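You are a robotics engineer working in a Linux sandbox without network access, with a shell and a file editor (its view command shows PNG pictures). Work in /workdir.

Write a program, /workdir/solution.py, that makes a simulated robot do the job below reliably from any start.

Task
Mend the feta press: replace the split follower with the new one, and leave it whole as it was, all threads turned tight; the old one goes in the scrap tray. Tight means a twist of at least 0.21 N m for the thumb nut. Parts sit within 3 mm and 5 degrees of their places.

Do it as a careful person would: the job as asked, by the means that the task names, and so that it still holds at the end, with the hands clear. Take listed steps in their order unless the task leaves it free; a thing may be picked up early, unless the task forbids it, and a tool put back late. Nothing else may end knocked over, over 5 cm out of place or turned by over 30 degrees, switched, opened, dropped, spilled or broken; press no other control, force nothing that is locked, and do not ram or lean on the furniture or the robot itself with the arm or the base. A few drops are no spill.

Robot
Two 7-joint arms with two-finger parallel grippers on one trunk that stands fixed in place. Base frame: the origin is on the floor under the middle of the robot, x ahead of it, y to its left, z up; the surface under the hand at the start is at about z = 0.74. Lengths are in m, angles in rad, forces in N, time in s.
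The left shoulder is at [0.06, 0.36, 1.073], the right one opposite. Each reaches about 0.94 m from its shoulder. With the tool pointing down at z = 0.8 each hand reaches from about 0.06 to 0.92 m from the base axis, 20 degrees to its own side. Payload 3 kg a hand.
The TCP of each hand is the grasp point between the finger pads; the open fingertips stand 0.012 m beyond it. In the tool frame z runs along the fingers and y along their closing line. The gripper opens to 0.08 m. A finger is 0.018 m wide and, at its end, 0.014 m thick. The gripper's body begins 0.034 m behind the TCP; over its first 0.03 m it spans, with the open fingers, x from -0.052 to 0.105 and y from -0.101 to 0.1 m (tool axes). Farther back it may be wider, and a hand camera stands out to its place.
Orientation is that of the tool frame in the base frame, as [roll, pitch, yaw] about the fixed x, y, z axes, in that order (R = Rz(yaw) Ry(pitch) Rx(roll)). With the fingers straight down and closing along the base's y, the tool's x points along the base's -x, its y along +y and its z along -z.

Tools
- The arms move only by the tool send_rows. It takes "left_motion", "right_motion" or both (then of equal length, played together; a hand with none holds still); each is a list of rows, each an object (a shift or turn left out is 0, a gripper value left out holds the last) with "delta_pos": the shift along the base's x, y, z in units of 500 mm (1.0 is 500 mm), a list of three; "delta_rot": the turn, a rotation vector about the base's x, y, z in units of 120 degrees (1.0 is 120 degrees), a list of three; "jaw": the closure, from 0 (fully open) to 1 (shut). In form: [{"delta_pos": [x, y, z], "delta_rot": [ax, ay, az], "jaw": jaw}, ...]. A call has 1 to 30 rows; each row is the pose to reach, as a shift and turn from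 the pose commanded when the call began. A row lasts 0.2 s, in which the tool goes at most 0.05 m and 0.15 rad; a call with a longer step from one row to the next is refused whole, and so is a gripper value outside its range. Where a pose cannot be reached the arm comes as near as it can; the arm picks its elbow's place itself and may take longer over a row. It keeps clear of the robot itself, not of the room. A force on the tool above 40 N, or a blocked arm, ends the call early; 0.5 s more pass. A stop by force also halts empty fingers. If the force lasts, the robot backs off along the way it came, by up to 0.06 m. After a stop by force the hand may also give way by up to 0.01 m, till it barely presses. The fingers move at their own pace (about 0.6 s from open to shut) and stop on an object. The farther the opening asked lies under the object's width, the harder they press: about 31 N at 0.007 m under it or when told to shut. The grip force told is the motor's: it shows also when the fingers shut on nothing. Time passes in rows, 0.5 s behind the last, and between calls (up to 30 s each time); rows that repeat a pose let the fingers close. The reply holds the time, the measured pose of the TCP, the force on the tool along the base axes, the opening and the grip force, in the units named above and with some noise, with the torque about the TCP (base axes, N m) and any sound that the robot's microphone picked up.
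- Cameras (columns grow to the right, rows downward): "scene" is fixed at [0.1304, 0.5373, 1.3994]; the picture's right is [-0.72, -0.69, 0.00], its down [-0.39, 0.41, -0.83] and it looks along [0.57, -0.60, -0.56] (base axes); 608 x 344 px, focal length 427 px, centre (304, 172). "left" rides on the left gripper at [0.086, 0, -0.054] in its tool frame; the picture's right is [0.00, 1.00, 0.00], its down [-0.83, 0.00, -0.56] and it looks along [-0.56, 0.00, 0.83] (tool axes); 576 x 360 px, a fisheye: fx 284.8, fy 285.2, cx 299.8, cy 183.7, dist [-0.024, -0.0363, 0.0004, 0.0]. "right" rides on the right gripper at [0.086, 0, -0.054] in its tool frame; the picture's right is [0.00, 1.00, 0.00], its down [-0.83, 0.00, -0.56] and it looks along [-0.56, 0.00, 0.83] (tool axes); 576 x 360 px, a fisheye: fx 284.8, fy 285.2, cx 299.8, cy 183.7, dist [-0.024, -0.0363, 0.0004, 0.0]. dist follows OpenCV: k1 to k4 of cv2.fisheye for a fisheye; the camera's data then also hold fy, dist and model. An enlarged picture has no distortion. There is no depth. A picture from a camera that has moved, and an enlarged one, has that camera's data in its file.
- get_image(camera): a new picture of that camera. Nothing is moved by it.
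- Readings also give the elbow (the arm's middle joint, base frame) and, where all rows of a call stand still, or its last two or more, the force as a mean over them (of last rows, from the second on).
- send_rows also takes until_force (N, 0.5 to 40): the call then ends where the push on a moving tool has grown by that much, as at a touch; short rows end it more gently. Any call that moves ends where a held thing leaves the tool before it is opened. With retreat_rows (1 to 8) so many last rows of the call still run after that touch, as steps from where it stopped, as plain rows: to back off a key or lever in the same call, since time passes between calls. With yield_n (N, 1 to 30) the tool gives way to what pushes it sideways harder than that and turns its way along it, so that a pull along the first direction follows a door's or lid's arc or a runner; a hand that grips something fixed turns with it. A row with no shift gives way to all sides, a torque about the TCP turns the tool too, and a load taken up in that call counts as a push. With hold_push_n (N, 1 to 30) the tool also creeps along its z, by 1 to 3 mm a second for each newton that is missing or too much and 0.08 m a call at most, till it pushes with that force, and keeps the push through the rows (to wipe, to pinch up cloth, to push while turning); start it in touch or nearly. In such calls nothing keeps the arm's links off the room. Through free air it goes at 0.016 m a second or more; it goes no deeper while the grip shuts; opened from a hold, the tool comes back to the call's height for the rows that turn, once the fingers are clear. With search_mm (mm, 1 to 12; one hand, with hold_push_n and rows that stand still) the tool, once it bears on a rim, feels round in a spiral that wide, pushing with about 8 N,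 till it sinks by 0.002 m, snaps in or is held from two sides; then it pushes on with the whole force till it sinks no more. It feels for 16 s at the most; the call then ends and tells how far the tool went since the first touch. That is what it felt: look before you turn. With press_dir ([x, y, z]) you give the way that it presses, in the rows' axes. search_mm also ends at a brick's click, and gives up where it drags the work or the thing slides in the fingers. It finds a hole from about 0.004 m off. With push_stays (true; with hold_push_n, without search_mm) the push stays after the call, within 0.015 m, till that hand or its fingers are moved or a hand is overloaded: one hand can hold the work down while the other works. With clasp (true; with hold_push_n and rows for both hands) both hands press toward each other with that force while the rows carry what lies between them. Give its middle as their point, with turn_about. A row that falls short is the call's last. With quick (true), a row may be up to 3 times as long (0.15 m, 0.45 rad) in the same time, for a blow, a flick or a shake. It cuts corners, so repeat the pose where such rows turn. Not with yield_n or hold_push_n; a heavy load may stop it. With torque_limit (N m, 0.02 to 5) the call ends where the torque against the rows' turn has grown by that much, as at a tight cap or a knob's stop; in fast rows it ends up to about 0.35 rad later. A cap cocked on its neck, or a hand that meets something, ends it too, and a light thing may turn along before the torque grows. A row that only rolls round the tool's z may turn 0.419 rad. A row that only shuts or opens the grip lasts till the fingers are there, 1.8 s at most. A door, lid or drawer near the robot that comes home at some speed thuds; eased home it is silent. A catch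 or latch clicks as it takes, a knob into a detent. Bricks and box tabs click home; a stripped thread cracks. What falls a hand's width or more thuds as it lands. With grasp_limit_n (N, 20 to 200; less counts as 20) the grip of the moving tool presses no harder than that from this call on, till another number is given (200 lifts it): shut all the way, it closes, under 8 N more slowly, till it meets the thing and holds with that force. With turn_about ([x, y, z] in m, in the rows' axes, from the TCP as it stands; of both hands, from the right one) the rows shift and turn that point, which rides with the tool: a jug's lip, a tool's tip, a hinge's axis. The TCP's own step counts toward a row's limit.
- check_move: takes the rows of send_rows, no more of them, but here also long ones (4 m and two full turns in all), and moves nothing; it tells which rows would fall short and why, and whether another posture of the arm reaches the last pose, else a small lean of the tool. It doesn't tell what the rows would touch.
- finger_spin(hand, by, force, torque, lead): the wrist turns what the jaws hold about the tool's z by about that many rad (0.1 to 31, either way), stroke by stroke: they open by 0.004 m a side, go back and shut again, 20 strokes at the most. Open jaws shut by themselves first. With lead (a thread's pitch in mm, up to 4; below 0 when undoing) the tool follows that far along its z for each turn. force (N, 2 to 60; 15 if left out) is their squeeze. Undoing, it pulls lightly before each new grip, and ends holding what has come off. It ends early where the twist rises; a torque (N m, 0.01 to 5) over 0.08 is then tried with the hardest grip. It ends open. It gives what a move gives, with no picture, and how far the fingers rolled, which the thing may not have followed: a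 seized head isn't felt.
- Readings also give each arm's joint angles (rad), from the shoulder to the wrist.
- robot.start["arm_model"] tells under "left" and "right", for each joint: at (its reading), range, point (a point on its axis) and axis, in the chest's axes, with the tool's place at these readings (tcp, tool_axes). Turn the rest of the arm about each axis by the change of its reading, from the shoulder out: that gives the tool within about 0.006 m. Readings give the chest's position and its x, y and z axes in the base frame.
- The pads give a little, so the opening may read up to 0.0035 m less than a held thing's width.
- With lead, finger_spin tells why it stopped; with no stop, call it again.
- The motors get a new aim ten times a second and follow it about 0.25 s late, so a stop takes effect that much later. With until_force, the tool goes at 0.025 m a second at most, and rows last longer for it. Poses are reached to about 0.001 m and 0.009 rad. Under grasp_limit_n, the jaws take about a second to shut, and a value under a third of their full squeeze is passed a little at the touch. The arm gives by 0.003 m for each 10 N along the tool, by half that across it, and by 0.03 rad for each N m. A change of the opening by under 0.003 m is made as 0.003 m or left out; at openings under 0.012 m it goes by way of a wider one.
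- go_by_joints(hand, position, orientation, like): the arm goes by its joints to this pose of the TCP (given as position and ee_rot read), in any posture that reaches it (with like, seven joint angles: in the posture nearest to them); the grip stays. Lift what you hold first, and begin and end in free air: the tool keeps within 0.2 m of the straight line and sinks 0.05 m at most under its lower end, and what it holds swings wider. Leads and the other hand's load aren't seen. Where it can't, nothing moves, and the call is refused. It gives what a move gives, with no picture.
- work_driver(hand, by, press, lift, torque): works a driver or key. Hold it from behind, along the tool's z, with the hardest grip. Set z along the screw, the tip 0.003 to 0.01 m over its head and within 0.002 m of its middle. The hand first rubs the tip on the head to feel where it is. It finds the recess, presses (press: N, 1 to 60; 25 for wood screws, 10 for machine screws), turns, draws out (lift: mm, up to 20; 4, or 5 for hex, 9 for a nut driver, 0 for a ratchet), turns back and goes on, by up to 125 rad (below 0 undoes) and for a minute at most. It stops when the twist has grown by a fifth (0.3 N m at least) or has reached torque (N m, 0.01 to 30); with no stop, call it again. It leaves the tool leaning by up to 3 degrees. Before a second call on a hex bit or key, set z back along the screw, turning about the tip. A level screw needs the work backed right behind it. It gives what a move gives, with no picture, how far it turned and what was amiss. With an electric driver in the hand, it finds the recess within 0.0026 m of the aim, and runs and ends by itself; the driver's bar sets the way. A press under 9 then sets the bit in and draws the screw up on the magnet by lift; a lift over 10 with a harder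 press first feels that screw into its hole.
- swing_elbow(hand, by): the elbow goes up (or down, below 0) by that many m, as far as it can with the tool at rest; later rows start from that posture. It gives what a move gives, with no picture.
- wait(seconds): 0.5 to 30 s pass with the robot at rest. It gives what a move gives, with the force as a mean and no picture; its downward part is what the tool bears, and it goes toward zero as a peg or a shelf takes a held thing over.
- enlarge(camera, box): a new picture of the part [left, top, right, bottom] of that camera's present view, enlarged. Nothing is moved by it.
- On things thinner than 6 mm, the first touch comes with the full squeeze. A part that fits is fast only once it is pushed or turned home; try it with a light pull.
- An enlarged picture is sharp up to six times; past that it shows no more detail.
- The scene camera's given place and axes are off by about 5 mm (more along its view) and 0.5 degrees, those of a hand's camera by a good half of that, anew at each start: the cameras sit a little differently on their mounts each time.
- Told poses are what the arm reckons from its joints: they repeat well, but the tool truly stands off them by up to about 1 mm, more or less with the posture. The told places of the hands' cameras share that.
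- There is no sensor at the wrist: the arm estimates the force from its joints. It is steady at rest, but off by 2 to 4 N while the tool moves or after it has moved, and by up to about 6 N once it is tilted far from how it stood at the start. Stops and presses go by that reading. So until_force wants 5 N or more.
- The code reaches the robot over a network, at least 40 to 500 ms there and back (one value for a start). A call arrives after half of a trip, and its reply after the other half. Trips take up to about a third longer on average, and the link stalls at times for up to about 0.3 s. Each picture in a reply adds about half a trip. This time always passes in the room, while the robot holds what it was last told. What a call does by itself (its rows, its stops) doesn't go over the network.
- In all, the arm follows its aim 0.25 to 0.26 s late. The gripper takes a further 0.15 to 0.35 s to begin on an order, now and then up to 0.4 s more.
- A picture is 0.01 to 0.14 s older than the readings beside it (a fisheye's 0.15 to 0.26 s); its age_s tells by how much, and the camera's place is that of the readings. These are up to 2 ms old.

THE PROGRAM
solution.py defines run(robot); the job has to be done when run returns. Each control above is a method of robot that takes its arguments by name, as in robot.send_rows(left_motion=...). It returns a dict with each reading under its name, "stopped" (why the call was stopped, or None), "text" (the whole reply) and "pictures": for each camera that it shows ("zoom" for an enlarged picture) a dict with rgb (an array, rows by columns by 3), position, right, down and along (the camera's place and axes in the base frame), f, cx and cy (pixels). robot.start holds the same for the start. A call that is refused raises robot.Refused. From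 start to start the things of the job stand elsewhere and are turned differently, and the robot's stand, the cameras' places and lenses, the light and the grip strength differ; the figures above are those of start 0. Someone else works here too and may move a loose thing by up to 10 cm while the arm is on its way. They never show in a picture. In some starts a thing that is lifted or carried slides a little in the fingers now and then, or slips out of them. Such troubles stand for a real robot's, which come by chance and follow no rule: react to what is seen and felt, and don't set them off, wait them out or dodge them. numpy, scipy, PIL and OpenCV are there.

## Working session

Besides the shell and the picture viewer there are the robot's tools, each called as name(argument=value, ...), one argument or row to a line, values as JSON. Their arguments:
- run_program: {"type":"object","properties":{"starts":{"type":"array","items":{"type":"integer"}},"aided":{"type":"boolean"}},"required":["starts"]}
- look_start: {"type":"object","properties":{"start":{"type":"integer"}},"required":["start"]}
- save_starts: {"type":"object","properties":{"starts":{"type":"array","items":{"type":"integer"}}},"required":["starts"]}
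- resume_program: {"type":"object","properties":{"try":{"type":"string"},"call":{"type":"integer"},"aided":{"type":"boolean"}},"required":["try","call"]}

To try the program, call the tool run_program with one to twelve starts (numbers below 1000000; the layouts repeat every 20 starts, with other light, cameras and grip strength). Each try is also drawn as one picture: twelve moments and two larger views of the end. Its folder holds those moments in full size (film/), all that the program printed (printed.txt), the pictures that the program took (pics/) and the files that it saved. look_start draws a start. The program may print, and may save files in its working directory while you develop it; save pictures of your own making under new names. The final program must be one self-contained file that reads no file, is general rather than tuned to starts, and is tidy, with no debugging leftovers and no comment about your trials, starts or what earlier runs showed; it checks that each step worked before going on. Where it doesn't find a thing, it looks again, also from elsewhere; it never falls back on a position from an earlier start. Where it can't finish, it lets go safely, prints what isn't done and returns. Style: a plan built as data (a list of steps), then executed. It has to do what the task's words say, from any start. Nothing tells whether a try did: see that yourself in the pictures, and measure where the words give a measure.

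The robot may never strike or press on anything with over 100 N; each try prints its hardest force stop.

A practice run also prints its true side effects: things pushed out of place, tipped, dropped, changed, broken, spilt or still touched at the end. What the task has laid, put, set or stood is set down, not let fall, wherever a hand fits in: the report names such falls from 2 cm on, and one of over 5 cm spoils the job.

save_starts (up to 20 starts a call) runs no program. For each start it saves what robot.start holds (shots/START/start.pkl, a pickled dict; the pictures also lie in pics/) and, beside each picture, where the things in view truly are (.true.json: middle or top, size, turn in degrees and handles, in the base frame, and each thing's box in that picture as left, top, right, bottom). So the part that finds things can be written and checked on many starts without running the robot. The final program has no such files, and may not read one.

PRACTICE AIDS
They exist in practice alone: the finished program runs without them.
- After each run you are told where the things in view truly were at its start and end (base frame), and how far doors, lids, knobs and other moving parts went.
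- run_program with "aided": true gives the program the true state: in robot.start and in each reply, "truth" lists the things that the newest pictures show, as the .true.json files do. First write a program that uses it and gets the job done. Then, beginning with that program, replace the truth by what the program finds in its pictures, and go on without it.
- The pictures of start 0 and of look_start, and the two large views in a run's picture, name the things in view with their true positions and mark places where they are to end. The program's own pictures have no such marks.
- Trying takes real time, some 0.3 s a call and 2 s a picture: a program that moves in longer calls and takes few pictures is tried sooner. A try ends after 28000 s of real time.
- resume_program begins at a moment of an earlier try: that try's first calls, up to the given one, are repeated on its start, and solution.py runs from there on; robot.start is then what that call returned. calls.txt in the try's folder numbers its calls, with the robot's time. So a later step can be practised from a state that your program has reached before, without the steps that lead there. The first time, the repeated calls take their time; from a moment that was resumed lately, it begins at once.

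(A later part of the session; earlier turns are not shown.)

```bash
cd /workdir && cat src/e_arm.py src/f_scene.py
```

```text
# ---------------------------------------------------------------- moving

FULL_OPENING = 0.08
FINGERTIP = 0.012
REACH = 0.765


def down(yaw=0.0, lean=0.0):
    """The tool pointing down. At yaw 0 its camera is on the robot's side; a lean raises the camera."""
    return turn(yaw) @ np.diag([-1.0, 1.0, -1.0]) @ spin([0, lean, 0])


def heading(tool):
    return wrap(tool.yaw + np.pi)


def hand_shape(opening):
    """Fingers and palm in the tool's frame, as they stand in the camera's way."""
    half = opening / 2 / MM
    return Shape([box(20, 16, -10, 12.5, y=side * (half + 7.5)) for side in (1, -1)]
                 + [box(24, 30, -40, -10, y=side * (half + 16)) for side in (1, -1)]
                 + [box(66, 202, -64, -34)])


def hand_points(opening):
    """Points on the fingers, the palm and the wrist, in the tool's frame."""
    half = opening / 2 / MM
    finger = np.vstack([grid([-9, 0, 9], half + np.array([0, 7, 14]), [12]),
                        grid([-11, 0, 11], half + np.array([8, 18, 28]), [-12])])
    return MM * np.vstack([finger, finger * [1, -1, 1],
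                           grid(np.linspace(-33, 33, 9), np.linspace(-101, 101, 26), [-34, -64]),
                           grid(np.linspace(-52, 105, 21), np.linspace(-30, 30, 8), [-34, -64]),
                           grid(np.linspace(-55, 55, 8), np.linspace(-55, 55, 8), [-110, -160])])


class Arm:
    """One arm with its camera.

    aim: the pose last commanded. grip: the held thing's pose in the tool. strained: its posture has hindered it.
    """

    def __init__(self, robot, hand):
        self.robot, self.hand, self.reply = robot, hand, robot.start
        self.side = 1 if hand == "left" else -1
        model = robot.start["arm_model"][hand]
        self.shoulder = np.array(model["point"][0])
        self.wrist_middle = np.mean(model["range"][6])
        self.aim = self.tool
        self.lens = robot.start["pictures"][hand]
        self.camera = self.tool.inverse() * View(self.lens).camera
        self.mount = np.zeros(6)
        self.held = self.grip = None
        self.strained = False

    def read(self, name):
        return np.array(self.reply[f"{self.hand}_{name}"])

    @property
    def tool(self):
        return Pose(self.read("position"), Rotation.from_euler("xyz", self.read("ee_rot")).as_matrix())

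    @property
    def opening(self):
        return float(self.read("grip_width"))

    @property
    def yaw(self):
        return heading(self.aim)

    @property
    def middle_yaw(self):
        """The yaw at which the wrist joint stands in the middle of its range."""
        return self.yaw + self.side * (self.wrist_middle - self.read("joint angles")[6])

    def within_reach(self, point):
        """The point, drawn toward the shoulder if it lies too far out."""
        out = at_height(point - self.shoulder, 0)
        return point - out * max(0.0, 1 - REACH / np.linalg.norm(out))

    def send(self, steps, opening=None, **options):
        """One call: first the fingers, then the (shift, turn) steps from the aim. Returns why it fell short."""
        rows = [] if opening is None else [{"jaw": float(np.clip(1 - opening / FULL_OPENING, 0, 1))}]
        rows += [{"delta_pos": (shift / 0.5).tolist(), "delta_rot": (swing / np.radians(120)).tolist()}
                 for shift, swing in steps]
        self.reply = self.robot.send_rows(**{f"{self.hand}_motion": rows}, **options)
        if steps:
            self.aim = Pose(self.aim.p + steps[-1][0], spin(steps[-1][1]) @ self.aim.R)
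        stopped = self.reply["stopped"]
        if not stopped and np.linalg.norm(self.tool.p - self.aim.p) > 8 * MM:
            stopped, self.strained = "the hand fell short of its aim", True
        if stopped:
            self.aim = self.tool
        self.feel_load()
        return stopped

    def feel_load(self):
        """Note it if the held thing is gone."""
        if self.held and self.opening < 8 * MM:
            thing, self.held = self.held, None
            thing.pose, thing.astray = self.tool * self.grip, True
            raise Trouble(f"the {thing.name} has slipped from the {self.hand} hand")

    def go(self, target, opening=None, step=0.04, **options):
        """Move straight to the target, turning the way that the wrist joint allows."""
        start = self.aim
        change = target.R @ start.R.T
        twist = np.arctan2(change[1, 0] - change[0, 1], change[0, 0] + change[1, 1])
        spare = self.middle_yaw - self.yaw
        twist = spare + wrap(twist - spare)
        shift, swing = target.p - start.p, rotvec(change @ turn(-twist))
        count = int(np.ceil(max(1, np.linalg.norm(shift) / step, (abs(twist) + np.linalg.norm(swing)) / 0.14)))
        path = [Pose(start.p + share * shift, spin(share * swing) @ turn(share * twist) @ start.R)
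                for share in np.arange(1, count + 1) / count]
        for first in range(0, count, 22):
            steps = [(pose.p - self.aim.p, rotvec(pose.R @ self.aim.R.T)) for pose in path[first:first + 22]]
            steps += steps[-1:] * (first + 22 >= count)
            stopped = self.send(steps, None if first else opening, **options)
            if stopped:
                return stopped
        if np.linalg.norm(self.tool.p - self.aim.p) > 2 * MM:
            self.aim = self.tool
        return None

    def move(self, target, opening=None, **options):
        """As go, where nothing ought to be met."""
        stopped = self.go(target, opening, **options)
        if stopped:
            raise Trouble(f"the {self.hand} hand was stopped: {stopped}")

    def unwind(self, target):
        """Go to the target by the joints, into a posture like that at the start."""
        self.reply = self.robot.go_by_joints(hand=self.hand, position=target.p.tolist(),
                                             orientation=Rotation.from_matrix(target.R).as_euler("xyz").tolist(),
                                             like=list(self.robot.start[f"{self.hand}_joint angles"]))
        self.aim, self.strained = self.tool, False
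        self.feel_load()

    def rise(self, by, **options):
        self.move(self.aim.shifted(by * UP), **options)

    def settle(self, target, tolerance=0.4 * MM):
        """Move to the target and trim away what the joints' readings show to be left."""
        for _ in range(3):
            self.move(target)
            miss, skew = self.tool.p - target.p, rotvec(self.tool.R @ target.R.T)
            if np.hypot(*miss[:2]) < tolerance and np.linalg.norm(skew) < 0.012:
                return
            self.aim = Pose(target.p + 0.7 * miss, spin(0.7 * skew) @ target.R)
        self.aim = target

    def roll(self, by, rise=0.0, opening=None, rate=0.4, **options):
        """Turn about the tool's own axis, anticlockwise as seen from above."""
        count = int(np.ceil(abs(by) / rate)) or 1
        axis = -self.aim.R[:, 2]
        return self.send([(share * rise * axis, share * by * axis) for share in np.arange(1, count + 1) / count],
                         opening, **options)

    def fingers(self, opening, **options):
        self.send([], opening, **options)

    def pause(self):
        self.reply = self.robot.wait(seconds=0.5)
        self.feel_load()

    def steady(self, name):
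        """The upright part of the force or the torque, with the arm at rest."""
        readings = []
        for _ in range(3):
            self.pause()
            readings.append(self.read(name)[2])
        return float(np.mean(readings))

    def look(self):
        return View(self.robot.get_image(camera=self.hand)["pictures"][self.hand], self.mount)

    def look_closely(self, points, margin):
        """An enlarged view of the points and so much round them, or None if they are out of sight."""
        camera = self.tool * self.camera
        axes = dict(zip(("right", "down", "along"), camera.R.T))
        wide = View({**self.lens, "position": camera.p, **axes}, self.mount)
        pixels, border = wide.project(points), margin / wide.pixel_size(points.mean(0))
        low, high = pixels.min(0) - border, pixels.max(0) + border
        middle, half = (low + high) / 2, max(40, (high - low).max() / 2)
        size = wide.picture["rgb"].shape[1::-1]
        low, high = np.maximum(middle - half, 0), np.minimum(middle + half, size)
        if (high - low).min() < 40:
            return None
        reply = self.robot.enlarge(camera=self.hand, box=[int(edge) for edge in (*low, *high)])
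        return View(reply["pictures"]["zoom"], self.mount)

    def calibrate(self, views, points, height):
        """Correct the camera's mount from views of one point of known height, seen at these places."""
        rows, misses = [], []
        for view, point in zip(views, points):
            ray = (point - view.eye) / np.linalg.norm(point - view.eye)
            weight = (np.eye(3) - np.outer(ray, ray)) / (0.25 * MM) + np.outer(ray, ray) / MM
            swing = np.cross(np.eye(3), view.camera.inverse()(point)).T
            rows.append(weight @ np.c_[view.camera.R, view.camera.R @ swing, -np.eye(3)])
            misses.append(-weight @ point)
        prior = np.diag([1 / 0.003] * 3 + [1 / 0.005] * 3 + [0, 0, 1 / 0.0003])
        matrix = np.vstack([*rows, prior])
        wanted = np.concatenate([*misses, prior @ np.r_[-self.mount, 0, 0, height]])
        solution = np.linalg.lstsq(matrix, wanted, rcond=None)[0]
        if np.abs(matrix @ solution - wanted).max() > 8:
            raise Trouble(f"the {self.hand} camera's views do not agree")
        self.mount = self.mount + solution[:6]
        return solution[6:]


# ---------------------------------------------------------------- what is known of the things

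TABLE = 0.74
SIDES = {"left": 1, "right": -1}
PLATE = 20 * MM
THREAD_LENGTH = 7 * MM
TOPPLED = 0.3
GOOD_FIT = 0.5
ROUND_FIT = 0.28
FLAT = [0.02, 0.02, 0, 0, 0, 0.2]
FREE = [0.01, 0.01, 0.004, 0.04, 0.04, 0.1]
FALLEN = [0.02, 0.02, 0.001, 0.04, 0.04, 0.3]
TUMBLED = [0.02, 0.02, 0.02, 0.3, 0.3, 0.3]
IN_HAND = [0.006, 0.002, 0.006, 0.01, 0.1, 0.02]


@dataclass(eq=False)
class Thing:
    """One thing of the job.

    seat: its place on the press's base. berth: how far to the press's left it is set aside.
    astray: it has fallen or toppled, and has not been stood up again.
    warmth: its colour when it was last measured.
    summit: for a nut, how high over its seat it was seen before it was screwed down.
    """
    name: str
    kind: Kind
    seat: np.ndarray = None
    seated: bool = False
    berth: float = 0.0
    pose: Pose = None
    astray: bool = False
    warmth: float = None
    summit: float = 0.0

    @property
    def middle(self):
        return self.pose(self.kind.height / 2 * UP)

    def resembles(self, view, fit):
        """Is this match good enough, in outline and in colour, to be the thing lying somewhere unknown?"""
        return fit.all_round > ROUND_FIT and (
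            self.warmth is None or abs(view.warmth(self.kind.shape, fit.pose) - self.warmth) < 0.11)


class Scene:
    def __init__(self):
        def part(name, kind, y, z, **more):
            return Thing(name, kind, np.array([0.0, y, z]) * MM, **{"seated": True, **more})

        self.board, self.base, self.tray = Thing("board", BOARD), Thing("press", BASE), Thing("scrap tray", TRAY)
        self.hoop = part("hoop", HOOP, 0, 20)
        self.studs = {name: part(f"{name} stud", STUD, side * STUD_SPAN, 158) for name, side in SIDES.items()}
        parts = [part("split follower", FOLLOWER, 0, 20, berth=0.3),
                 part("new follower", FOLLOWER, 0, 20, berth=-0.3, seated=False),
                 part("crossbar", BAR, 0, 110)]
        for name, side in SIDES.items():
            parts += [part(f"{name} spacer", SPACER, side * STUD_SPAN, 126, berth=side * 0.16),
                      part(f"{name} nut", NUT, side * STUD_SPAN, 146, berth=side * 0.24)]
        self.parts = {thing.name: thing for thing in parts}

    @property
    def assembled(self):
        return [thing for thing in (self.hoop, *self.parts.values()) if thing.seated]

    @property
    def top(self):
        """The height that a hand or its load must clear to pass over the press."""
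        return TABLE + BOARD.height + BASE.height + NUT.height

    def seat_of(self, thing):
        return self.base.pose * Pose(thing.seat)

    def landing_of(self, thing):
        """Where the part comes to rest when it is put on the press: a nut stays at the top of its thread."""
        return self.seat_of(thing).shifted(THREAD_LENGTH * (thing.kind is NUT) * UP)

    def sits(self, thing):
        """Does the part stand straight in its place on the press?"""
        miss = thing.pose.p - self.landing_of(thing).p
        return np.hypot(*miss[:2]) < 6 * MM and miss[2] < 2.5 * MM and thing.pose.tilt < 0.08

    def put(self, thing, pose):
        """Note where a thing is; the press and what sits on it go together."""
        if thing.seated and thing.kind in (STUD, NUT) and gap(pose.p, self.seat_of(thing).p) > 3 * MM:
            self.put(self.base, self.base.pose.shifted(at_height(pose.p - self.seat_of(thing).p, 0)))
        if thing is self.base:
            pose = Pose(pose.p, turn(wrap(pose.yaw, np.pi)))
            for part in (*self.assembled, *self.studs.values()):
                height = pose(part.seat)[2] if part.pose is None else part.pose.p[2]
                part.pose = Pose(at_height(pose(part.seat), height), pose.R)
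        thing.pose = pose

    def shape_of(self, thing):
        if thing is not self.base:
            return thing.kind.shape
        solids = [solid for part in self.assembled for solid in part.kind.shape.solids_at(part.seat)]
        return replace(BASE.shape, solids=BASE.shape.solids + solids)

    def others(self, thing):
        """Everything of known place that stands above the board, but for this thing."""
        own = [thing, *(self.assembled if thing is self.base else ())]
        return [other for other in (self.base, self.hoop, self.tray, *self.parts.values())
                if other.pose is not None and other not in own]

    def screens(self, arm, thing):
        if arm.held:
            arm.held.pose = arm.tool * arm.grip
        return [(hand_shape(arm.opening), arm.tool)] + [
            (other.kind.shape, other.pose) for other in self.others(thing) if other is not self.tray]

    def clearance(self, points, thing):
        return min(solid.clearance(other.pose.inverse()(points))
                   for other in (self.board, *self.others(thing)) for solid in other.kind.shape.solids)

    def headroom(self, points, thing):
        """How far the points have to be raised to pass just over all that stands near them."""
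        return 12 * MM + max(TABLE + 0.033 - points[:, 2].min(), *(
            solid.overtop(other.pose.inverse()(points), 0.02)
            for other in self.others(thing) for solid in other.kind.shape.solids))

    def possible(self, thing, pose):
        """Could the thing lie so, without reaching into the table or into another thing?"""
        def enters(one, other, relative):
            return any(solid.swallows(relative(one.points), 6 * MM) for solid in other.solids)

        shape = thing.kind.shape
        return pose(shape.points)[:, 2].min() > TABLE - 0.012 and not any(
            enters(shape, other.kind.shape, other.pose.inverse() * pose)
            or enters(other.kind.shape, shape, pose.inverse() * other.pose) for other in self.others(thing))

    def floor(self, point, thing):
        """The height on which a loose thing rests at this point."""
        if thing is self.board:
            return TABLE
        for ground, thickness in ((self.base, PLATE), (self.tray, 4 * MM), (self.board, BOARD.height)):
            if ground.pose is not None and ground is not thing and (ground is self.board or thing.seat is not None):
                if ground.kind.shape.solids[0].outside(ground.pose.inverse()(point[None]))[0] < 0:
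                    return ground.pose.p[2] + thickness
        return TABLE

    def grounded(self, thing, pose, eye):
        """The pose slid along the line of sight until the thing stands on something."""
        ray = pose(thing.kind.height / 2 * UP) - eye
        lowest = pose.p[2] - thing.kind.shape.depth(pose.R)
        return pose.shifted(ray * (self.floor(pose.p, thing) - lowest) / ray[2])

    def perches(self, thing):
        """Places on the press where a fallen thing may lie: the middle of each, and how far it reaches."""
        levels = [(PLATE, 0.09)] * thing.astray
        if thing.astray and thing.kind is BAR:
            levels += [(PLATE + HOOP.height, 0.06), (BASE.height, 0.03)]
        return [(self.base.pose(level * UP), span) for level, span in levels]

    def seek(self, arm, thing, centre, reach, yaw=0.0, spread=np.pi):
        """Search a wide picture round the centre, and check the likely places in an enlarged one."""
        view, kind = arm.look(), thing.kind
        shape, screens = self.shape_of(thing), self.screens(arm, thing)
        size = max(np.max(solid.half) for solid in shape.solids)
        spread = min(spread, kind.period / 2)
        yaws = yaw + np.linspace(-spread, spread, 2 * int(np.ceil(spread * size / (2.5 * kind.grain))) + 1)
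        rotations = [turn(angle) for angle in yaws] + kind.attitudes() * thing.astray
        grounds = [(at_height(centre, TABLE + BOARD.height / 2), reach)] + self.perches(thing)
        poses = [pose for ground, span in grounds
                 for pose in view.search(shape, [kind.resting(ground, rotation) for rotation in rotations], span,
                                         kind.grain, screens, keep=6 + 30 * thing.astray)]
        if thing.astray and not kind.small:
            fits = [view.refine(shape, pose, TUMBLED, 2 * kind.grain, screens) for pose in poses]
        else:
            fits = [view.refine(shape, self.grounded(thing, pose, view.eye), FLAT, 1.5 * kind.grain, screens)
                    for pose in poses]
        self.fits = [fit for fit in fits if self.possible(thing, fit.pose)]
        tried = [other.pose.p for other in self.others(thing) if thing.name in self.parts and other.name in self.parts]
        for fit in sorted(fits, key=Fit.score, reverse=True):
            likely = thing.resembles(view, fit) if thing.astray else fit.support > GOOD_FIT
            if likely and all(gap(fit.pose.p, point) > 0.02 for point in tried):
                tried.append(fit.pose.p)
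                if (self.identify if thing.astray else self.gauge)(arm, thing, fit.pose):
                    return True
        return False

    def measure(self, arm, thing, guesses, freedom, reach, axes=np.eye(3), plane=(0, 1)):
        """Fit the thing in an enlarged picture, within reach of the guesses. Returns view and fit, or None."""
        shape, screens = self.shape_of(thing), self.screens(arm, thing)
        view = arm.look_closely(shape.outline(guesses[0], arm.tool(arm.camera.p), coarse=2.5)[0], reach + 2 * MM)
        if view is None:
            return None
        grain = min(0.7 * shape.step, 2 * MM)
        likely = view.search(shape, guesses, reach, grain, screens, axes[list(plane)], keep=2 + len(guesses) // 2)
        fits = [view.refine(shape, pose, freedom, 2 * grain, screens, axes) for pose in likely]
        fit = max(fits, key=Fit.score, default=None)
        return (view, fit) if fit and fit.support > GOOD_FIT else None

    def gauge(self, arm, thing, guess=None, reach=0.012):
        """Measure a standing thing near where it is thought to be, and note its pose."""
        guess = guess or thing.pose
        level = turn(guess.yaw) if guess.tilt < TOPPLED else guess.R
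        guesses = [Pose(guess.p, turn(skew) @ level) for skew in ([0, -0.04, 0.04] if thing.kind.period else [0])]
        loose = thing.name in self.parts and not (thing.seated and thing.kind is FOLLOWER)
        seen = self.measure(arm, thing, guesses, FREE if loose else FLAT, reach)
        if seen is None:
            return False
        self.put(thing, seen[1].pose)
        if loose and not thing.astray:
            thing.warmth = seen[0].warmth(thing.kind.shape, thing.pose)
        return True

    def identify(self, arm, thing, guess):
        """Measure a fallen thing, whichever way up it may lie, and note its pose."""
        middle = guess(thing.kind.height / 2 * UP)
        ground = at_height(middle, self.floor(middle, thing))
        rotations = [turn(guess.yaw), *thing.kind.attitudes()]
        seen = self.measure(arm, thing, [thing.kind.resting(ground, rotation) for rotation in rotations], FALLEN, 0.015)
        if seen is None or not thing.resembles(*seen):
            return False
        self.put(thing, seen[1].pose)
        return True

    def gauge_held(self, arm):
        """Measure how the held thing sits between the fingers."""
        tool = arm.tool
        for leans, reach in (([0], 0.004), ([0, -0.1, 0.1, -0.2, 0.2, -0.35, 0.35], 0.015)):
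            guesses = [tool * Pose(np.zeros(3), spin([0, lean, 0])) * arm.grip for lean in leans]
            seen = self.measure(arm, arm.held, guesses, IN_HAND, reach, tool.R.T, (0, 2))
            if seen:
                arm.held.pose, arm.grip = seen[1].pose, tool.inverse() * seen[1].pose
                return True
        return False
```

```bash
cd /workdir && sed -n 1,300p src/g_job.py
```

```text
# ---------------------------------------------------------------- the work

PITCH = 1.25 * MM
STROKE = 5 * np.pi / 4
NUT_OPENING = NUT.width + 12 * MM
TIGHT = 0.21
TOUCH = 6
YAWS = np.arange(-3.6, 1.05, 0.1)
LEANS = (-0.45, -0.2, 0.0, 0.25, 0.5, 0.8, 0.95, 1.1)
SETTING_LEANS = (-0.45, 0.8)
CALIBRATION_VIEWS = [(2.1, 0.025, 0), (0.7, 0.025, 0), (-0.7, 0.025, 0), (-2.1, 0.025, 0),
                     (-1.0, 0.08, 0.04), (1.0, 0.14, -0.04)]
LOOKOUTS = [(0, 0, 0), (0, 0, -1.6), (0, 0, 0.9), (0, 0, -3.0), (0, 1, 0), (0, -1, 0), (-1, 0, 0), (-1, 1, 0),
            (-1, -1, 0), (1, 0, 0), (1, 1, 0), (1, -1, 0), (0, 2, 0), (0, -2, 0)]
PROBES = [(0, 0), (-1, 0), (1, 0), (0, 1), (0, -1), (0, 0), (-2, 0), (2, 0),
          (1.4, 1.4), (-1.4, -1.4), (1.4, -1.4), (-1.4, 1.4)]


class Job:
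    def __init__(self, robot):
        self.scene = Scene()
        self.arms = {hand: Arm(robot, hand) for hand in SIDES}
        self.arm = self.arms["left"]
        self.blocked_places, self.blocked_grips = [], []

    # -------- getting about

    def cruise(self, arm):
        """The least height of the TCP at which the hand and its load pass over everything."""
        return self.scene.top + 0.02 + max(FINGERTIP, arm.held.kind.grip if arm.held else 0)

    def travel(self, arm, target, opening=None):
        """Go up, across and down to the target."""
        turning = np.linalg.norm(rotvec(target.R @ arm.aim.R.T)) > 0.1
        if turning or gap(arm.aim.p, target.p) > 0.015:
            if arm.aim.p[2] < self.cruise(arm) - MM:
                arm.rise(self.cruise(arm) - arm.aim.p[2])
            if target.p[2] < self.cruise(arm) - MM:
                arm.move(Pose(at_height(target.p, self.cruise(arm)), target.R), opening)
                opening = None
        arm.move(target, opening)

    def rest(self, arm):
        home = Pose(np.array([0.42, arm.side * 0.46, 1.05]), down())
        if arm.strained:
            arm.go(Pose(at_height(arm.aim.p, home.p[2]), arm.aim.R))
            arm.unwind(home)
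        elif gap(arm.aim.p, home.p) > 0.01:
            self.travel(arm, home)

    def use(self, arm):
        """Make room for this arm."""
        for other in self.arms.values():
            if other is not arm:
                self.rest(other)
        self.arm = arm
        return arm

    def nearest(self, *points):
        return min(self.arms.values(), key=lambda arm: max(gap(arm.shoulder, point) for point in points))

    # -------- choosing how to hold the hand

    @staticmethod
    def wide(thing):
        return thing.kind.width + 0.02

    def room(self, thing, tool, shut=False):
        """How far the hand, shut or open for this thing, stays from all others on its way down to this pose."""
        return self.scene.clearance(tool(hand_points(0.0 if shut else self.wide(thing))), thing)

    def merit(self, arm, thing, tool, shut=False):
        """How well the hand works at this pose: with room round it, its wrist in reach and not wound up."""
        room, yaw = self.room(thing, tool, shut), arm.side * heading(tool)
        strain = max(0.0, gap(tool(-0.2 * UP), arm.shoulder) - REACH) + (1.05 < yaw < 2.6)
        strain += tool(hand_points(0))[:, 2].min() < TABLE - 2 * MM
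        return 50 * min(room, 0.002) + 10 * min(room, 0.005) + min(room, 0.02) - 0.003 * abs(yaw) - 10 * strain

    def grip_pose(self, thing, yaw, lean=0.0):
        """The tool's pose, near this yaw, for holding the thing with the fingertips clear of the ground.

        Long things are taken across; a nut or spacer that lies on its side may also be taken by its ends.
        """
        lengthwise = thing.pose.R[:, 1 if thing.kind is BAR else 2]
        if np.hypot(*lengthwise[:2]) > TOPPLED:
            period = np.pi / 2 if thing.kind in (NUT, SPACER) else np.pi
            yaw += wrap(np.arctan2(lengthwise[1], lengthwise[0]) - yaw, period)
        point = thing.pose(thing.kind.grip * UP)
        lowest = self.scene.floor(point, thing) + FINGERTIP * np.cos(lean) + (9 * abs(np.sin(lean)) + 1.5) * MM
        return Pose(at_height(point, max(point[2], lowest)), down(yaw, lean))

    def best_grip(self, arm, thing):
        """The yaw and lean to take the thing at: along its axis, as far as there is room for that."""
        def merit(attitude):
            tool = self.grip_pose(thing, *attitude)
            askew = np.arccos(np.clip(-tool.R[:, 2] @ thing.pose.R[:, 2], -1, 1))
            failures = sum(gap(tool.p, failed.p) < 0.02 and np.linalg.norm(rotvec(tool.R @ failed.R.T)) < 0.3
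                           for failed in self.blocked_grips)
            return self.merit(arm, thing, tool) - 0.1 * askew - 0.1 * failures

        yaw, lean = max(grid(arm.side * YAWS, [0.0] if thing.seated else LEANS), key=merit)
        return heading(self.grip_pose(thing, yaw)), lean

    @staticmethod
    def carrying(arm, place, yaw):
        """The tool's pose, near this yaw, that stands the held thing at the place, as upright as the hand can."""
        kind, (x, y, z) = arm.held.kind, arm.grip.R[:, 2]
        rotation = down(yaw)
        if abs(y) < 0.7 and (z > 0 or np.hypot(x, y) > (0.005 if kind is BAR else 0.025)):
            lean = np.clip(np.arctan2(x, -z), *SETTING_LEANS)
            rotation = rotation @ spin([-y, 0, 0]) @ spin([0, lean, 0])
        if kind is BAR:
            rotation = turn(wrap(place.yaw - Pose(place.p, rotation @ arm.grip.R).yaw, np.pi)) @ rotation
        return Pose(place.p + kind.shape.depth(rotation @ arm.grip.R) * UP - rotation @ arm.grip.p, rotation)

    def best_yaw(self, arm, place):
        """The yaw at which to put the held thing at the place."""
        tools = [self.carrying(arm, place, yaw) for yaw in arm.side * YAWS]
        return heading(max(tools, key=lambda tool: self.merit(arm, arm.held, tool)))

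    # -------- finding things

    def find(self, arm, thing):
        """Look for a thing that isn't where it was thought to be, from one place after another."""
        scene = self.scene
        if thing.seated:
            self.find(arm, scene.base)
            if thing.name not in scene.parts or scene.gauge(arm, thing, reach=0.02):
                return
        behind = -0.03 if arm.held and arm.held.kind is FOLLOWER else 0.06
        last = thing.pose
        for ahead, aside, wound in LOOKOUTS:
            centre, yaw = last.p + 0.16 * np.array([ahead, aside, 0]), arm.side * wound
            lookout = arm.within_reach(at_height(centre - turn(yaw)[:, 0] * behind, self.cruise(arm) + 0.06))
            if lookout[0] > 0.25:
                self.travel(arm, Pose(lookout, down(yaw)), None if arm.held else FULL_OPENING)
                if scene.seek(arm, thing, centre, 0.13, last.yaw) and (not thing.astray or self.verify(arm, thing)):
                    thing.seated = False
                    return
                thing.pose = last
        thing.astray = True
        raise Trouble(f"the {thing.name} was not found")

    def verify(self, arm, thing):
        """Is the fallen thing at the same place when it is seen from nearer by?"""
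        middle = thing.middle
        self.hover(arm, at_height(middle, self.scene.top), [-0.03, 0, 0.04], arm.yaw)
        return self.scene.identify(arm, thing, thing.pose) and gap(middle, thing.middle) < 0.01

    def stays(self, arm, thing):
        """Look at the thing: is it still where the hand is making for?"""
        before = thing.pose.p
        if not self.scene.gauge(arm, thing):
            self.find(arm, thing)
            return False
        return gap(before, thing.pose.p) < 4 * MM

    def hover(self, arm, point, offset, yaw):
        """Go to where the point lies at this offset in the tool's frame, as nearly as the arm reaches."""
        self.travel(arm, Pose(arm.within_reach(point - down(yaw) @ offset), down(yaw)))

    def sight(self, arm, thing, offset, yaw):
        """Measure a thing with its top at this offset from the tool, until it keeps its place."""
        for _ in range(5):
            self.hover(arm, thing.pose(thing.kind.height * UP), offset, yaw)
            if self.stays(arm, thing):
                return thing.pose.p
        raise Trouble(f"the {thing.name} could not be measured")

    # -------- taking and setting down

    def approach(self, arm, thing):
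        """Bring the open fingers round the thing, following it if it has been moved."""
        for count in range(6):
            if gap(arm.shoulder, thing.pose.p) > REACH + 0.02:
                raise Trouble(f"the {thing.name} is out of the {arm.hand} hand's reach")
            attitude = self.best_grip(arm, thing)
            tool = self.grip_pose(thing, *attitude)
            room, failures = self.room(thing, tool), sum(gap(tool.p, other.p) < 0.02 for other in self.blocked_grips)
            if thing.kind in (NUT, SPACER) and not thing.seated and (room < 0 or failures > 1) and count % 3 < 2:
                self.rake(arm, thing)
                continue
            over = tool.shifted((thing.kind.height - thing.kind.grip + 0.04) * UP)
            cramped = thing.astray or room < 3 * MM
            self.travel(arm, Pose(at_height(over.p, self.cruise(arm)), over.R) if cramped else over, self.wide(thing))
            stopped = cramped and arm.go(over, step=0.005, until_force=10)
            if not stopped and not self.stays(arm, thing):
                continue
            if stopped or arm.go(self.grip_pose(thing, *attitude), step=0.005, until_force=8):
                self.blocked_grips.append(tool)
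                arm.rise(0.03)
            elif self.stays(arm, thing):
                arm.settle(self.grip_pose(thing, *attitude), 0.6 * MM)
                return
            else:
                arm.rise(0.04)
        raise Trouble(f"the fingers did not get round the {thing.name}")

    def rake(self, arm, thing):
        """Draw a small thing that the fingers cannot get round toward open ground, under their shut tips."""
        middle, floor = thing.middle, self.scene.floor(thing.middle, thing)
        foot, top = at_height(middle, floor + 3 * MM), at_height(middle, 2 * middle[2] - floor)

        def openness(way):
            rooms = [self.scene.clearance(foot + [share * way], thing) for share in (0.4, 0.8, 1.2, 2.0)]
            return min(rooms) + 0.3 * rooms[-1]

        def merit(tool):
            return min(self.merit(arm, thing, pose, True) for pose in (tool, tool.shifted(way))) + 0.05 * tool.tilt

        way = max((turn(angle) @ [0.03, 0, 0] for angle in np.arange(16) * np.pi / 8), key=openness)
        tool = max((Pose(top - down(yaw, lean) @ [-9 * MM * np.sign(lean), 0, FINGERTIP], down(yaw, lean))
                    for yaw, lean in grid(arm.side * YAWS, LEANS)), key=merit)
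        self.travel(arm, Pose(at_height(tool.p, self.cruise(arm)), tool.R), 0.0)
        arm.go(tool.shifted(8 * MM * UP), step=0.005, until_force=10)
        if self.lower(arm, tool, beyond=8 * MM) < 6 * MM:
            arm.go(arm.aim.shifted(-1.5 * MM * UP))
            arm.go(arm.aim.shifted(way), step=3 * MM, until_force=15)
        arm.rise(0.03, step=0.01)
        thing.astray = True
        self.find(arm, thing)

    @staticmethod
    def grasp(arm, thing):
        """Shut the fingers on the thing; returns its pose in the tool."""
        arm.fingers(0, grasp_limit_n=200)
        kind, grip = thing.kind, arm.tool.inverse() * thing.pose
        by_its_ends = abs(grip.R[1, 2]) > 0.7
        if abs(arm.opening - (kind.height if by_its_ends else kind.width)) > 4 * MM:
            raise Trouble(f"the fingers missed the {thing.name}")
        return grip.shifted([0, -grip((kind.height / 2 if by_its_ends else kind.grip) * UP)[1], 0])

    def pick(self, arm, thing):
        """Take the thing and lift it clear."""
        fitted = gap(thing.pose.p, self.scene.seat_of(thing).p) < 0.01
        if fitted and thing.kind is NUT:
            arm.grip = self.unscrew(arm, thing)
        else:
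            self.approach(arm, thing)
            arm.grip = self.grasp(arm, thing)
        arm.held, thing.seated, thing.astray = thing, False, False
        if fitted:
            arm.rise(max(0.0, self.entry(thing) + 0.008 - (arm.tool * arm.grip).p[2]), step=0.006)
        arm.rise(0.015, step=0.01)
        self.check_hold(arm)

    def check_hold(self, arm):
        if not self.scene.gauge_held(arm):
            arm.pause()
            raise Trouble(f"the {arm.held.name} is not in the hand as it should be")

    @staticmethod
    def lower(arm, target, step=2 * MM, force=TOUCH, beyond=3 * MM):
        """Lower the held thing until it bears; returns how far above the target that was."""
        arm.go(target.shifted(-beyond * UP), step=step, until_force=force)
        return arm.tool.p[2] - target.p[2]

    def release(self, arm):
        thing, arm.held = arm.held, None
        thing.pose, thing.astray = arm.tool * arm.grip, True
        arm.fingers(self.wide(thing) - 4 * MM)
        arm.rise(thing.kind.height - thing.kind.grip + 0.04, step=0.02)

    def set_down(self, arm, place):
        thing, yaw = arm.held, self.best_yaw(arm, place)
        self.travel(arm, self.carrying(arm, place, yaw).shifted(0.03 * UP))
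        self.scene.gauge_held(arm)
        target = self.carrying(arm, place, yaw)
        arm.go(target.shifted(8 * MM * UP), step=0.005, until_force=8)
        if not any(self.lower(arm, target) < 5 * MM for _ in range(2)):
            self.blocked_places.append(place.p)
            raise Trouble(f"something is in the way under the {thing.name}")
        self.release(arm)
        if thing.pose.tilt > TOPPLED or not self.scene.gauge(arm, thing):
            raise Trouble(f"the {thing.name} is not yet seen to stand upright")
        thing.astray = False

    def berth(self, arm):
        """A free place for the held thing on the table in front of the board."""
        thing, board = arm.held, self.scene.board.pose
        front = BOARD.shape.solids[0].half[0] + 0.04 + np.min(thing.kind.shape.solids[0].half)
        wish = np.clip(board.inverse()(self.scene.base.pose.p)[1] + thing.berth, -0.3, 0.34)
        outline = thing.kind.shape.outline(Pose(np.zeros(3)), -UP)[0]
        for nearer, aside in sorted(grid(np.arange(0, 0.11, 0.02), np.arange(-0.3, 0.31, 0.02)), key=np.linalg.norm):
            place = board * Pose(np.array([-front - nearer, wish + aside, 0.0]))
            if (gap(place.p, arm.shoulder) < REACH - 0.02 and all(gap(place.p, p) > 0.05 for p in self.blocked_places)
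                    and self.scene.clearance(place(outline), thing) > 0.03
                    and self.room(thing, self.carrying(arm, place, self.best_yaw(arm, place))) > 0.012):
                return place
        raise Trouble(f"there is no free place for the {thing.name}")

    def fetch(self, thing, goal):
        """Get the thing squarely into a hand that reaches the goal, by way of the table if need be."""
        for _ in range(3):
            arm = self.nearest(thing.pose.p, goal)
            if max(gap(arm.shoulder, thing.pose.p), gap(arm.shoulder, goal)) > REACH:
                arm, thing.berth = self.nearest(thing.pose.p), 0.0
            self.pick(self.use(arm), thing)
```

```bash
cd /workdir && sed -n 300,600p src/g_job.py; cat src/h_plan.py
```

```text
            self.pick(self.use(arm), thing)
            if gap(arm.shoulder, goal) <= REACH and arm.grip.tilt > np.pi - 0.15:
                return arm
            self.set_down(arm, self.berth(arm))
        raise Trouble(f"the {thing.name} cannot be brought to its place")

    # -------- fitting parts

    def entry(self, thing):
        """The height at which the part's foot meets the hoop or the studs."""
        return self.scene.base.pose.p[2] + (self.scene.hoop.seat[2] + HOOP.height if thing.kind is FOLLOWER
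                                            else BASE.height)

    def measure_seat(self, arm, thing, yaw):
        """Where the held part has to go, from a look at the hoop or the studs beside it."""
        scene, above = self.scene, self.cruise(arm) - self.entry(thing)
        if thing.kind is FOLLOWER:
            return Pose(self.sight(arm, scene.hoop, [0.05, 0, above], yaw))
        if thing.kind is BAR:
            beside = np.sign(down(yaw)[0, 1]) * 0.045
            left, right = [self.sight(arm, stud, [0.03, beside, above], yaw) for stud in scene.studs.values()]
            if abs(gap(left, right) - 2 * STUD_SPAN * MM) > 2.5 * MM:
                raise Trouble("the press was moved between the looks at its studs")
            scene.put(scene.base, Pose(at_height((left + right) / 2, scene.base.pose.p[2]),
                                       turn(np.arctan2(right[0] - left[0], left[1] - right[1]))))
            return scene.seat_of(thing)
        stud = min(scene.studs.values(), key=lambda stud: gap(stud.seat, thing.seat))
        tip = self.sight(arm, stud, [0, 0, thing.kind.grip + 0.022], yaw)
        return Pose(at_height(tip, scene.landing_of(thing).p[2]))

    def insert(self, arm, seat, yaw):
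        """Lower the held part into its seat; where it lands on the rim, try a little to the side."""
        thing = arm.held
        depth = self.entry(thing) - seat.p[2]
        for probe in PROBES:
            self.check_hold(arm)
            target = self.carrying(arm, seat.shifted(turn(yaw) @ [*probe, 0] * 1.2 * MM), yaw)
            over = target.shifted((depth + 3 * MM) * UP)
            if gap(arm.aim.p, over.p) > 5 * MM:
                arm.move(Pose(at_height(over.p, arm.aim.p[2]), over.R))
            arm.settle(over)
            arm.go(target.shifted(max(0, depth - 8 * MM) * UP), step=MM, until_force=TOUCH)
            left = arm.tool.p[2] - target.p[2]
            for force in (TOUCH, 10):
                if 2 * MM < left < depth - 2.5 * MM:
                    left = self.lower(arm, target, 3 * MM, force, 0.0 if thing.kind is SPACER else 3 * MM)
            if left <= 2 * MM:
                return
            arm.move(Pose(at_height(arm.aim.p, over.p[2]), arm.aim.R), step=0.006)
        raise Trouble(f"the {thing.name} does not go into its place")

    def centre_follower(self, arm):
        """Nudge the follower, and the loose hoop with it, to the middle of the base."""
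        offset = at_height(self.scene.base.pose.p - (arm.tool * arm.grip).p, 0)
        if MM < np.linalg.norm(offset) < 5 * MM:
            arm.go(arm.aim.shifted(offset + MM * UP), step=MM, until_force=TOUCH)

    # -------- turning nuts

    def ring(self, arm, nut, wound):
        """Stand the open fingers round the nut, the wrist wound so far from its middle; returns the nut's rise.

        Small misses are left alone, since the loose press would follow every correction.
        """
        for _ in range(4):
            if gap(arm.tool.p, nut.pose.p) > 5 * MM or arm.tool.p[2] > nut.pose.p[2] + 0.025:
                self.approach(arm, nut)
            if arm.roll(arm.middle_yaw + wound - arm.yaw, opening=NUT_OPENING):
                raise Trouble(f"the hand was stopped while going round the {nut.name}")
            if self.stays(arm, nut):
                miss = nut.pose(NUT.grip * UP) - arm.tool.p
                if np.linalg.norm(miss) > 2.2 * MM:
                    arm.move(arm.aim.shifted(0.7 * miss))
                return nut.pose.p[2] - self.scene.seat_of(nut).p[2]
        raise Trouble(f"the {nut.name} does not keep its place")

    @staticmethod
    def stroke(arm, by, opening=None, **options):
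        """Turn the nut, following the thread."""
        return arm.roll(by, by * PITCH / (2 * np.pi), opening, **options)

    @staticmethod
    def unclasp(arm):
        """Open the fingers round the nut, and shift the hand the way that the nut drew it."""
        drawn = arm.read("force")
        arm.fingers(NUT_OPENING)
        pull = at_height(drawn - arm.read("force"), 0)
        if np.linalg.norm(pull) > 3:
            arm.move(arm.aim.shifted(np.clip(pull, -8, 8) * 0.25 * MM))

    def unscrew(self, arm, nut):
        """Turn the nut past the end of its thread, till a light pull finds it free; returns its pose in the tool."""
        spare = 0
        for _ in range(20):
            wound = -STROKE / 2 if spare > 0 else np.clip(-arm.middle_yaw, -1.0, 1.0)
            spare = 2 if self.ring(arm, nut, wound) < THREAD_LENGTH - 0.8 * MM else spare - 1
            grip = self.grasp(arm, nut)
            if spare < 0:
                gripped, slack = arm.aim, arm.steady("force")
                arm.rise(4 * MM, step=2 * MM)
                if slack - arm.steady("force") < 5:
                    return grip
                arm.move(gripped)
                spare = 1
            self.stroke(arm, STROKE / 2 - wound)
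            self.unclasp(arm)
        raise Trouble(f"the {nut.name} does not come off its thread")

    def wring(self, arm):
        """Turn the nut on in small steps, till it bears twice the tight twist or its corners part the fingers.

        Much more twist would turn the loose press along. Returns the twist that the nut bore at the end.
        """
        slack = arm.steady("wrist_torque")
        arm.fingers(0, grasp_limit_n=200)
        narrowest, twists = arm.opening, [0.0]
        for count in range(40):
            self.stroke(arm, -0.08 if twists[-1] < 1.5 * TIGHT else -0.04)
            twists.append(arm.read("wrist_torque")[2] - slack)
            narrowest = min(narrowest, arm.opening)
            if count and (np.mean(twists[-2:]) > 2 * TIGHT or arm.opening > narrowest + 0.45 * MM):
                break
        self.unclasp(arm)
        return np.mean(twists[-2:]) + (slack - arm.steady("wrist_torque")) / 2

    # -------- the steps of the plan

    def survey(self):
        scene = self.scene
        for spread, height in ((0.2, 1.1), (0.16, 1.2), (0.3, 1.05)):
            for arm in self.arms.values():
                self.travel(arm, Pose(np.array([0.45, arm.side * spread, height]), down()), FULL_OPENING)
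            for arm in self.arms.values():
                if scene.board.pose is None:
                    scene.seek(arm, scene.board, np.array([0.62, 0, TABLE]), (0.14, 0.26), spread=0.25)
            if scene.board.pose is None:
                continue
            wanted = [(scene.base, "left right", (0.1, 0.25)), (scene.tray, "left right", (0.13, 0.35)),
                      (scene.parts["new follower"], "right left", (0.15, 0.35))]
            for thing, hands, reach in wanted:
                for hand in hands.split():
                    if thing.pose is None:
                        scene.seek(self.arms[hand], thing, scene.board.pose.p, reach, scene.board.pose.yaw)
            if all(thing.pose is not None for thing, _, _ in wanted):
                return
        raise Trouble("the board, the press, the tray and the new follower were not all found")

    def calibrate(self, hand):
        """Find how the hand's camera sits on its mount, from views all round the nearer nut."""
        arm, nut = self.use(self.arms[hand]), self.scene.parts[f"{hand} nut"]
        self.sight(arm, nut, [0, 0, 0.04], 0.0)
        middle, crown = arm.middle_yaw, NUT.height * UP
        views, crowns = [], []
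        for wound, height, aside in CALIBRATION_VIEWS:
            rotation = down(middle + wound)
            arm.move(Pose(nut.pose.p + crown - rotation @ [0, aside, height], rotation))
            seen = self.scene.measure(arm, nut, [Pose(nut.pose.p)], [0.01, 0.01, 0.01, 0, 0, 0], 0.015)
            if seen:
                views.append(seen[0])
                crowns.append(seen[1].pose.p + crown)
        if len(views) < len(CALIBRATION_VIEWS) - 1:
            raise Trouble(f"the {nut.name} was not seen from all sides")
        nut.pose = Pose(arm.calibrate(views, crowns, self.scene.seat_of(nut).p[2] + NUT.height) - crown)
        self.scene.gauge(arm, self.scene.base)

    def take_off(self, name):
        thing = self.scene.parts[name]
        if thing.seated:
            arm = self.use(self.nearest(thing.pose.p))
            self.pick(arm, thing)
            self.set_down(arm, self.berth(arm))

    def scrap(self, name):
        thing, tray = self.scene.parts[name], self.scene.tray
        arm = self.fetch(thing, tray.pose.p)
        self.sight(arm, tray, [0.04, 0, self.cruise(arm) - tray.pose.p[2] - TRAY.height], 0.0)
        self.set_down(arm, Pose(at_height(tray.pose.p, self.scene.floor(tray.pose.p, thing))))
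        if not self.scene.gauge(arm, tray) or gap(tray.pose.p, thing.pose.p) > 0.022:
            raise Trouble(f"the {name} is not in the tray")

    def put_on(self, name):
        scene, thing = self.scene, self.scene.parts[name]
        if thing.seated:
            return
        arm = self.fetch(thing, scene.seat_of(thing).p)
        yaw = self.best_yaw(arm, scene.seat_of(thing))
        seat = self.measure_seat(arm, thing, yaw)
        if thing.kind is FOLLOWER:
            scene.gauge(arm, scene.base)
            yaw = self.best_yaw(arm, seat)
        self.insert(arm, seat, yaw)
        if thing.kind is FOLLOWER:
            self.centre_follower(arm)
        self.release(arm)
        if not self.confirm_seat(arm, thing, thing.pose):
            raise Trouble(f"the {name} does not sit in its place")

    def confirm_seat(self, arm, thing, guess):
        """Look whether the part sits in its place on the press, and note it."""
        thing.seated = True
        thing.seated = self.scene.gauge(arm, thing, guess) and self.scene.sits(thing)
        thing.astray = not thing.seated
        return thing.seated

    def run_down(self, name, short):
        """Screw the nut on until it stands so far short of its seat, by its height and by the way it has come."""
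        nut = self.scene.parts[name]
        self.put_on(name)
        arm = self.use(self.nearest(nut.pose.p))
        for count in range(16):
            rise = self.ring(arm, nut, STROKE / 2)
            nut.summit = max(nut.summit, rise)
            if count == 5 and nut.summit - rise < 1.5 * MM:
                nut.seated = False
                break
            to_go = rise - (nut.summit - THREAD_LENGTH) / 2
            by = (to_go - short) / PITCH * 2 * np.pi
            stopped = by > 0 and self.stroke(arm, -min(by, STROKE), 0, grasp_limit_n=30, torque_limit=0.5)
            self.unclasp(arm)
            if by < STROKE or (stopped and to_go < 2.5 * MM):
                return arm.rise(0.04)
        raise Trouble(f"the {name} does not run down its thread")

    def tighten(self, name):
        """Wring the nut until it has twice borne well over the twist that counts as tight."""
        nut = self.scene.parts[name]
        arm, firm = self.use(self.nearest(nut.pose.p)), 0
        for count in range(12):
            self.ring(arm, nut, STROKE / 2 - 0.3 * (count % 3))
            firm += self.wring(arm) > 1.5 * TIGHT
            if firm == 2:
                return arm.rise(0.04)
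        raise Trouble(f"the {name} does not get tight")

    def withdraw(self):
        for arm in self.arms.values():
            self.rest(arm)

    # -------- when a step fails

    def recover(self):
        """Get the working hand clear and empty, and stand up whatever has fallen."""
        arm = self.arm
        arm.pause()
        if not arm.held:
            arm.go(arm.aim.shifted(max(0, self.cruise(arm) - arm.aim.p[2]) * UP), max(arm.opening, NUT_OPENING))
        if arm.strained:
            self.rest(arm)
        if arm.held:
            self.set_down(arm, self.berth(arm))
        for thing in self.scene.parts.values():
            if thing.astray:
                self.retrieve(thing)

    def retrieve(self, thing):
        """Find a fallen part and set it aside, turning it toward upright as far as the hand can lean."""
        scene, last = self.scene, thing.pose
        arm, landing = self.use(self.nearest(last.p)), scene.landing_of(thing)
        if gap(last.p, landing.p) < 0.1:
            self.hover(arm, at_height(landing.p, scene.top), [0, 0, 0.04], 0.0)
            if self.confirm_seat(arm, thing, landing):
                return
        if thing.pose is last:
            self.find(arm, thing)
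            arm = self.use(self.nearest(thing.pose.p))
        self.pick(arm, thing)
        self.set_down(arm, self.berth(arm))

    def give_up(self):
        """Lower whatever the hand still holds until it bears, let go, and take the hands away."""
        arm = self.arm
        if arm.held:
            arm.go(Pose(at_height(arm.aim.p, TABLE), arm.aim.R), step=0.005, until_force=8)
            self.release(arm)
        self.withdraw()


# ---------------------------------------------------------------- the plan

ATTEMPTS = 4
RECOVERIES = 8
PLAN = [
    ("find the press, the tray and the new follower", Job.survey),
    ("check the right hand's camera", Job.calibrate, "right"),
    ("check the left hand's camera", Job.calibrate, "left"),
    ("unscrew the left thumb nut", Job.take_off, "left nut"),
    ("unscrew the right thumb nut", Job.take_off, "right nut"),
    ("take off the right spacer", Job.take_off, "right spacer"),
    ("take off the left spacer", Job.take_off, "left spacer"),
    ("take off the crossbar", Job.take_off, "crossbar"),
    ("put the split follower in the scrap tray", Job.scrap, "split follower"),
    ("put the new follower in the hoop", Job.put_on, "new follower"),
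    ("put the crossbar back", Job.put_on, "crossbar"),
    ("put the left spacer back", Job.put_on, "left spacer"),
    ("put the right spacer back", Job.put_on, "right spacer"),
    ("screw on the right thumb nut", Job.run_down, "right nut", 0.0),
    ("screw on the left thumb nut", Job.run_down, "left nut", 1.2 * MM),
    ("tighten the left thumb nut", Job.tighten, "left nut"),
    ("tighten the right thumb nut", Job.tighten, "right nut"),
    ("take the hands away", Job.withdraw),
]


def attempt(robot, action, *arguments):
    """Try one action; says what went wrong, if anything did."""
    try:
        action(*arguments)
        return True
    except (Trouble, robot.Refused) as trouble:
        print(f"Trouble: {trouble}")
        return False


def carry_out(robot, job, action, arguments):
    """Do one step of the plan, tidying up and trying again where it fails."""
    for _ in range(ATTEMPTS):
        if attempt(robot, action, job, *arguments):
            return True
        if not any(attempt(robot, job.recover) for _ in range(RECOVERIES)):
            break
    return False


def run(robot):
    job = Job(robot)
    for index, (_, action, *arguments) in enumerate(PLAN):
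        if not carry_out(robot, job, action, arguments):
            attempt(robot, job.give_up)
            print("Not done: " + "; ".join(step[0] for step in PLAN[index:]) + ".")
            return
    print("The press has its new follower and is tight again; the split one is in the scrap tray.")
```

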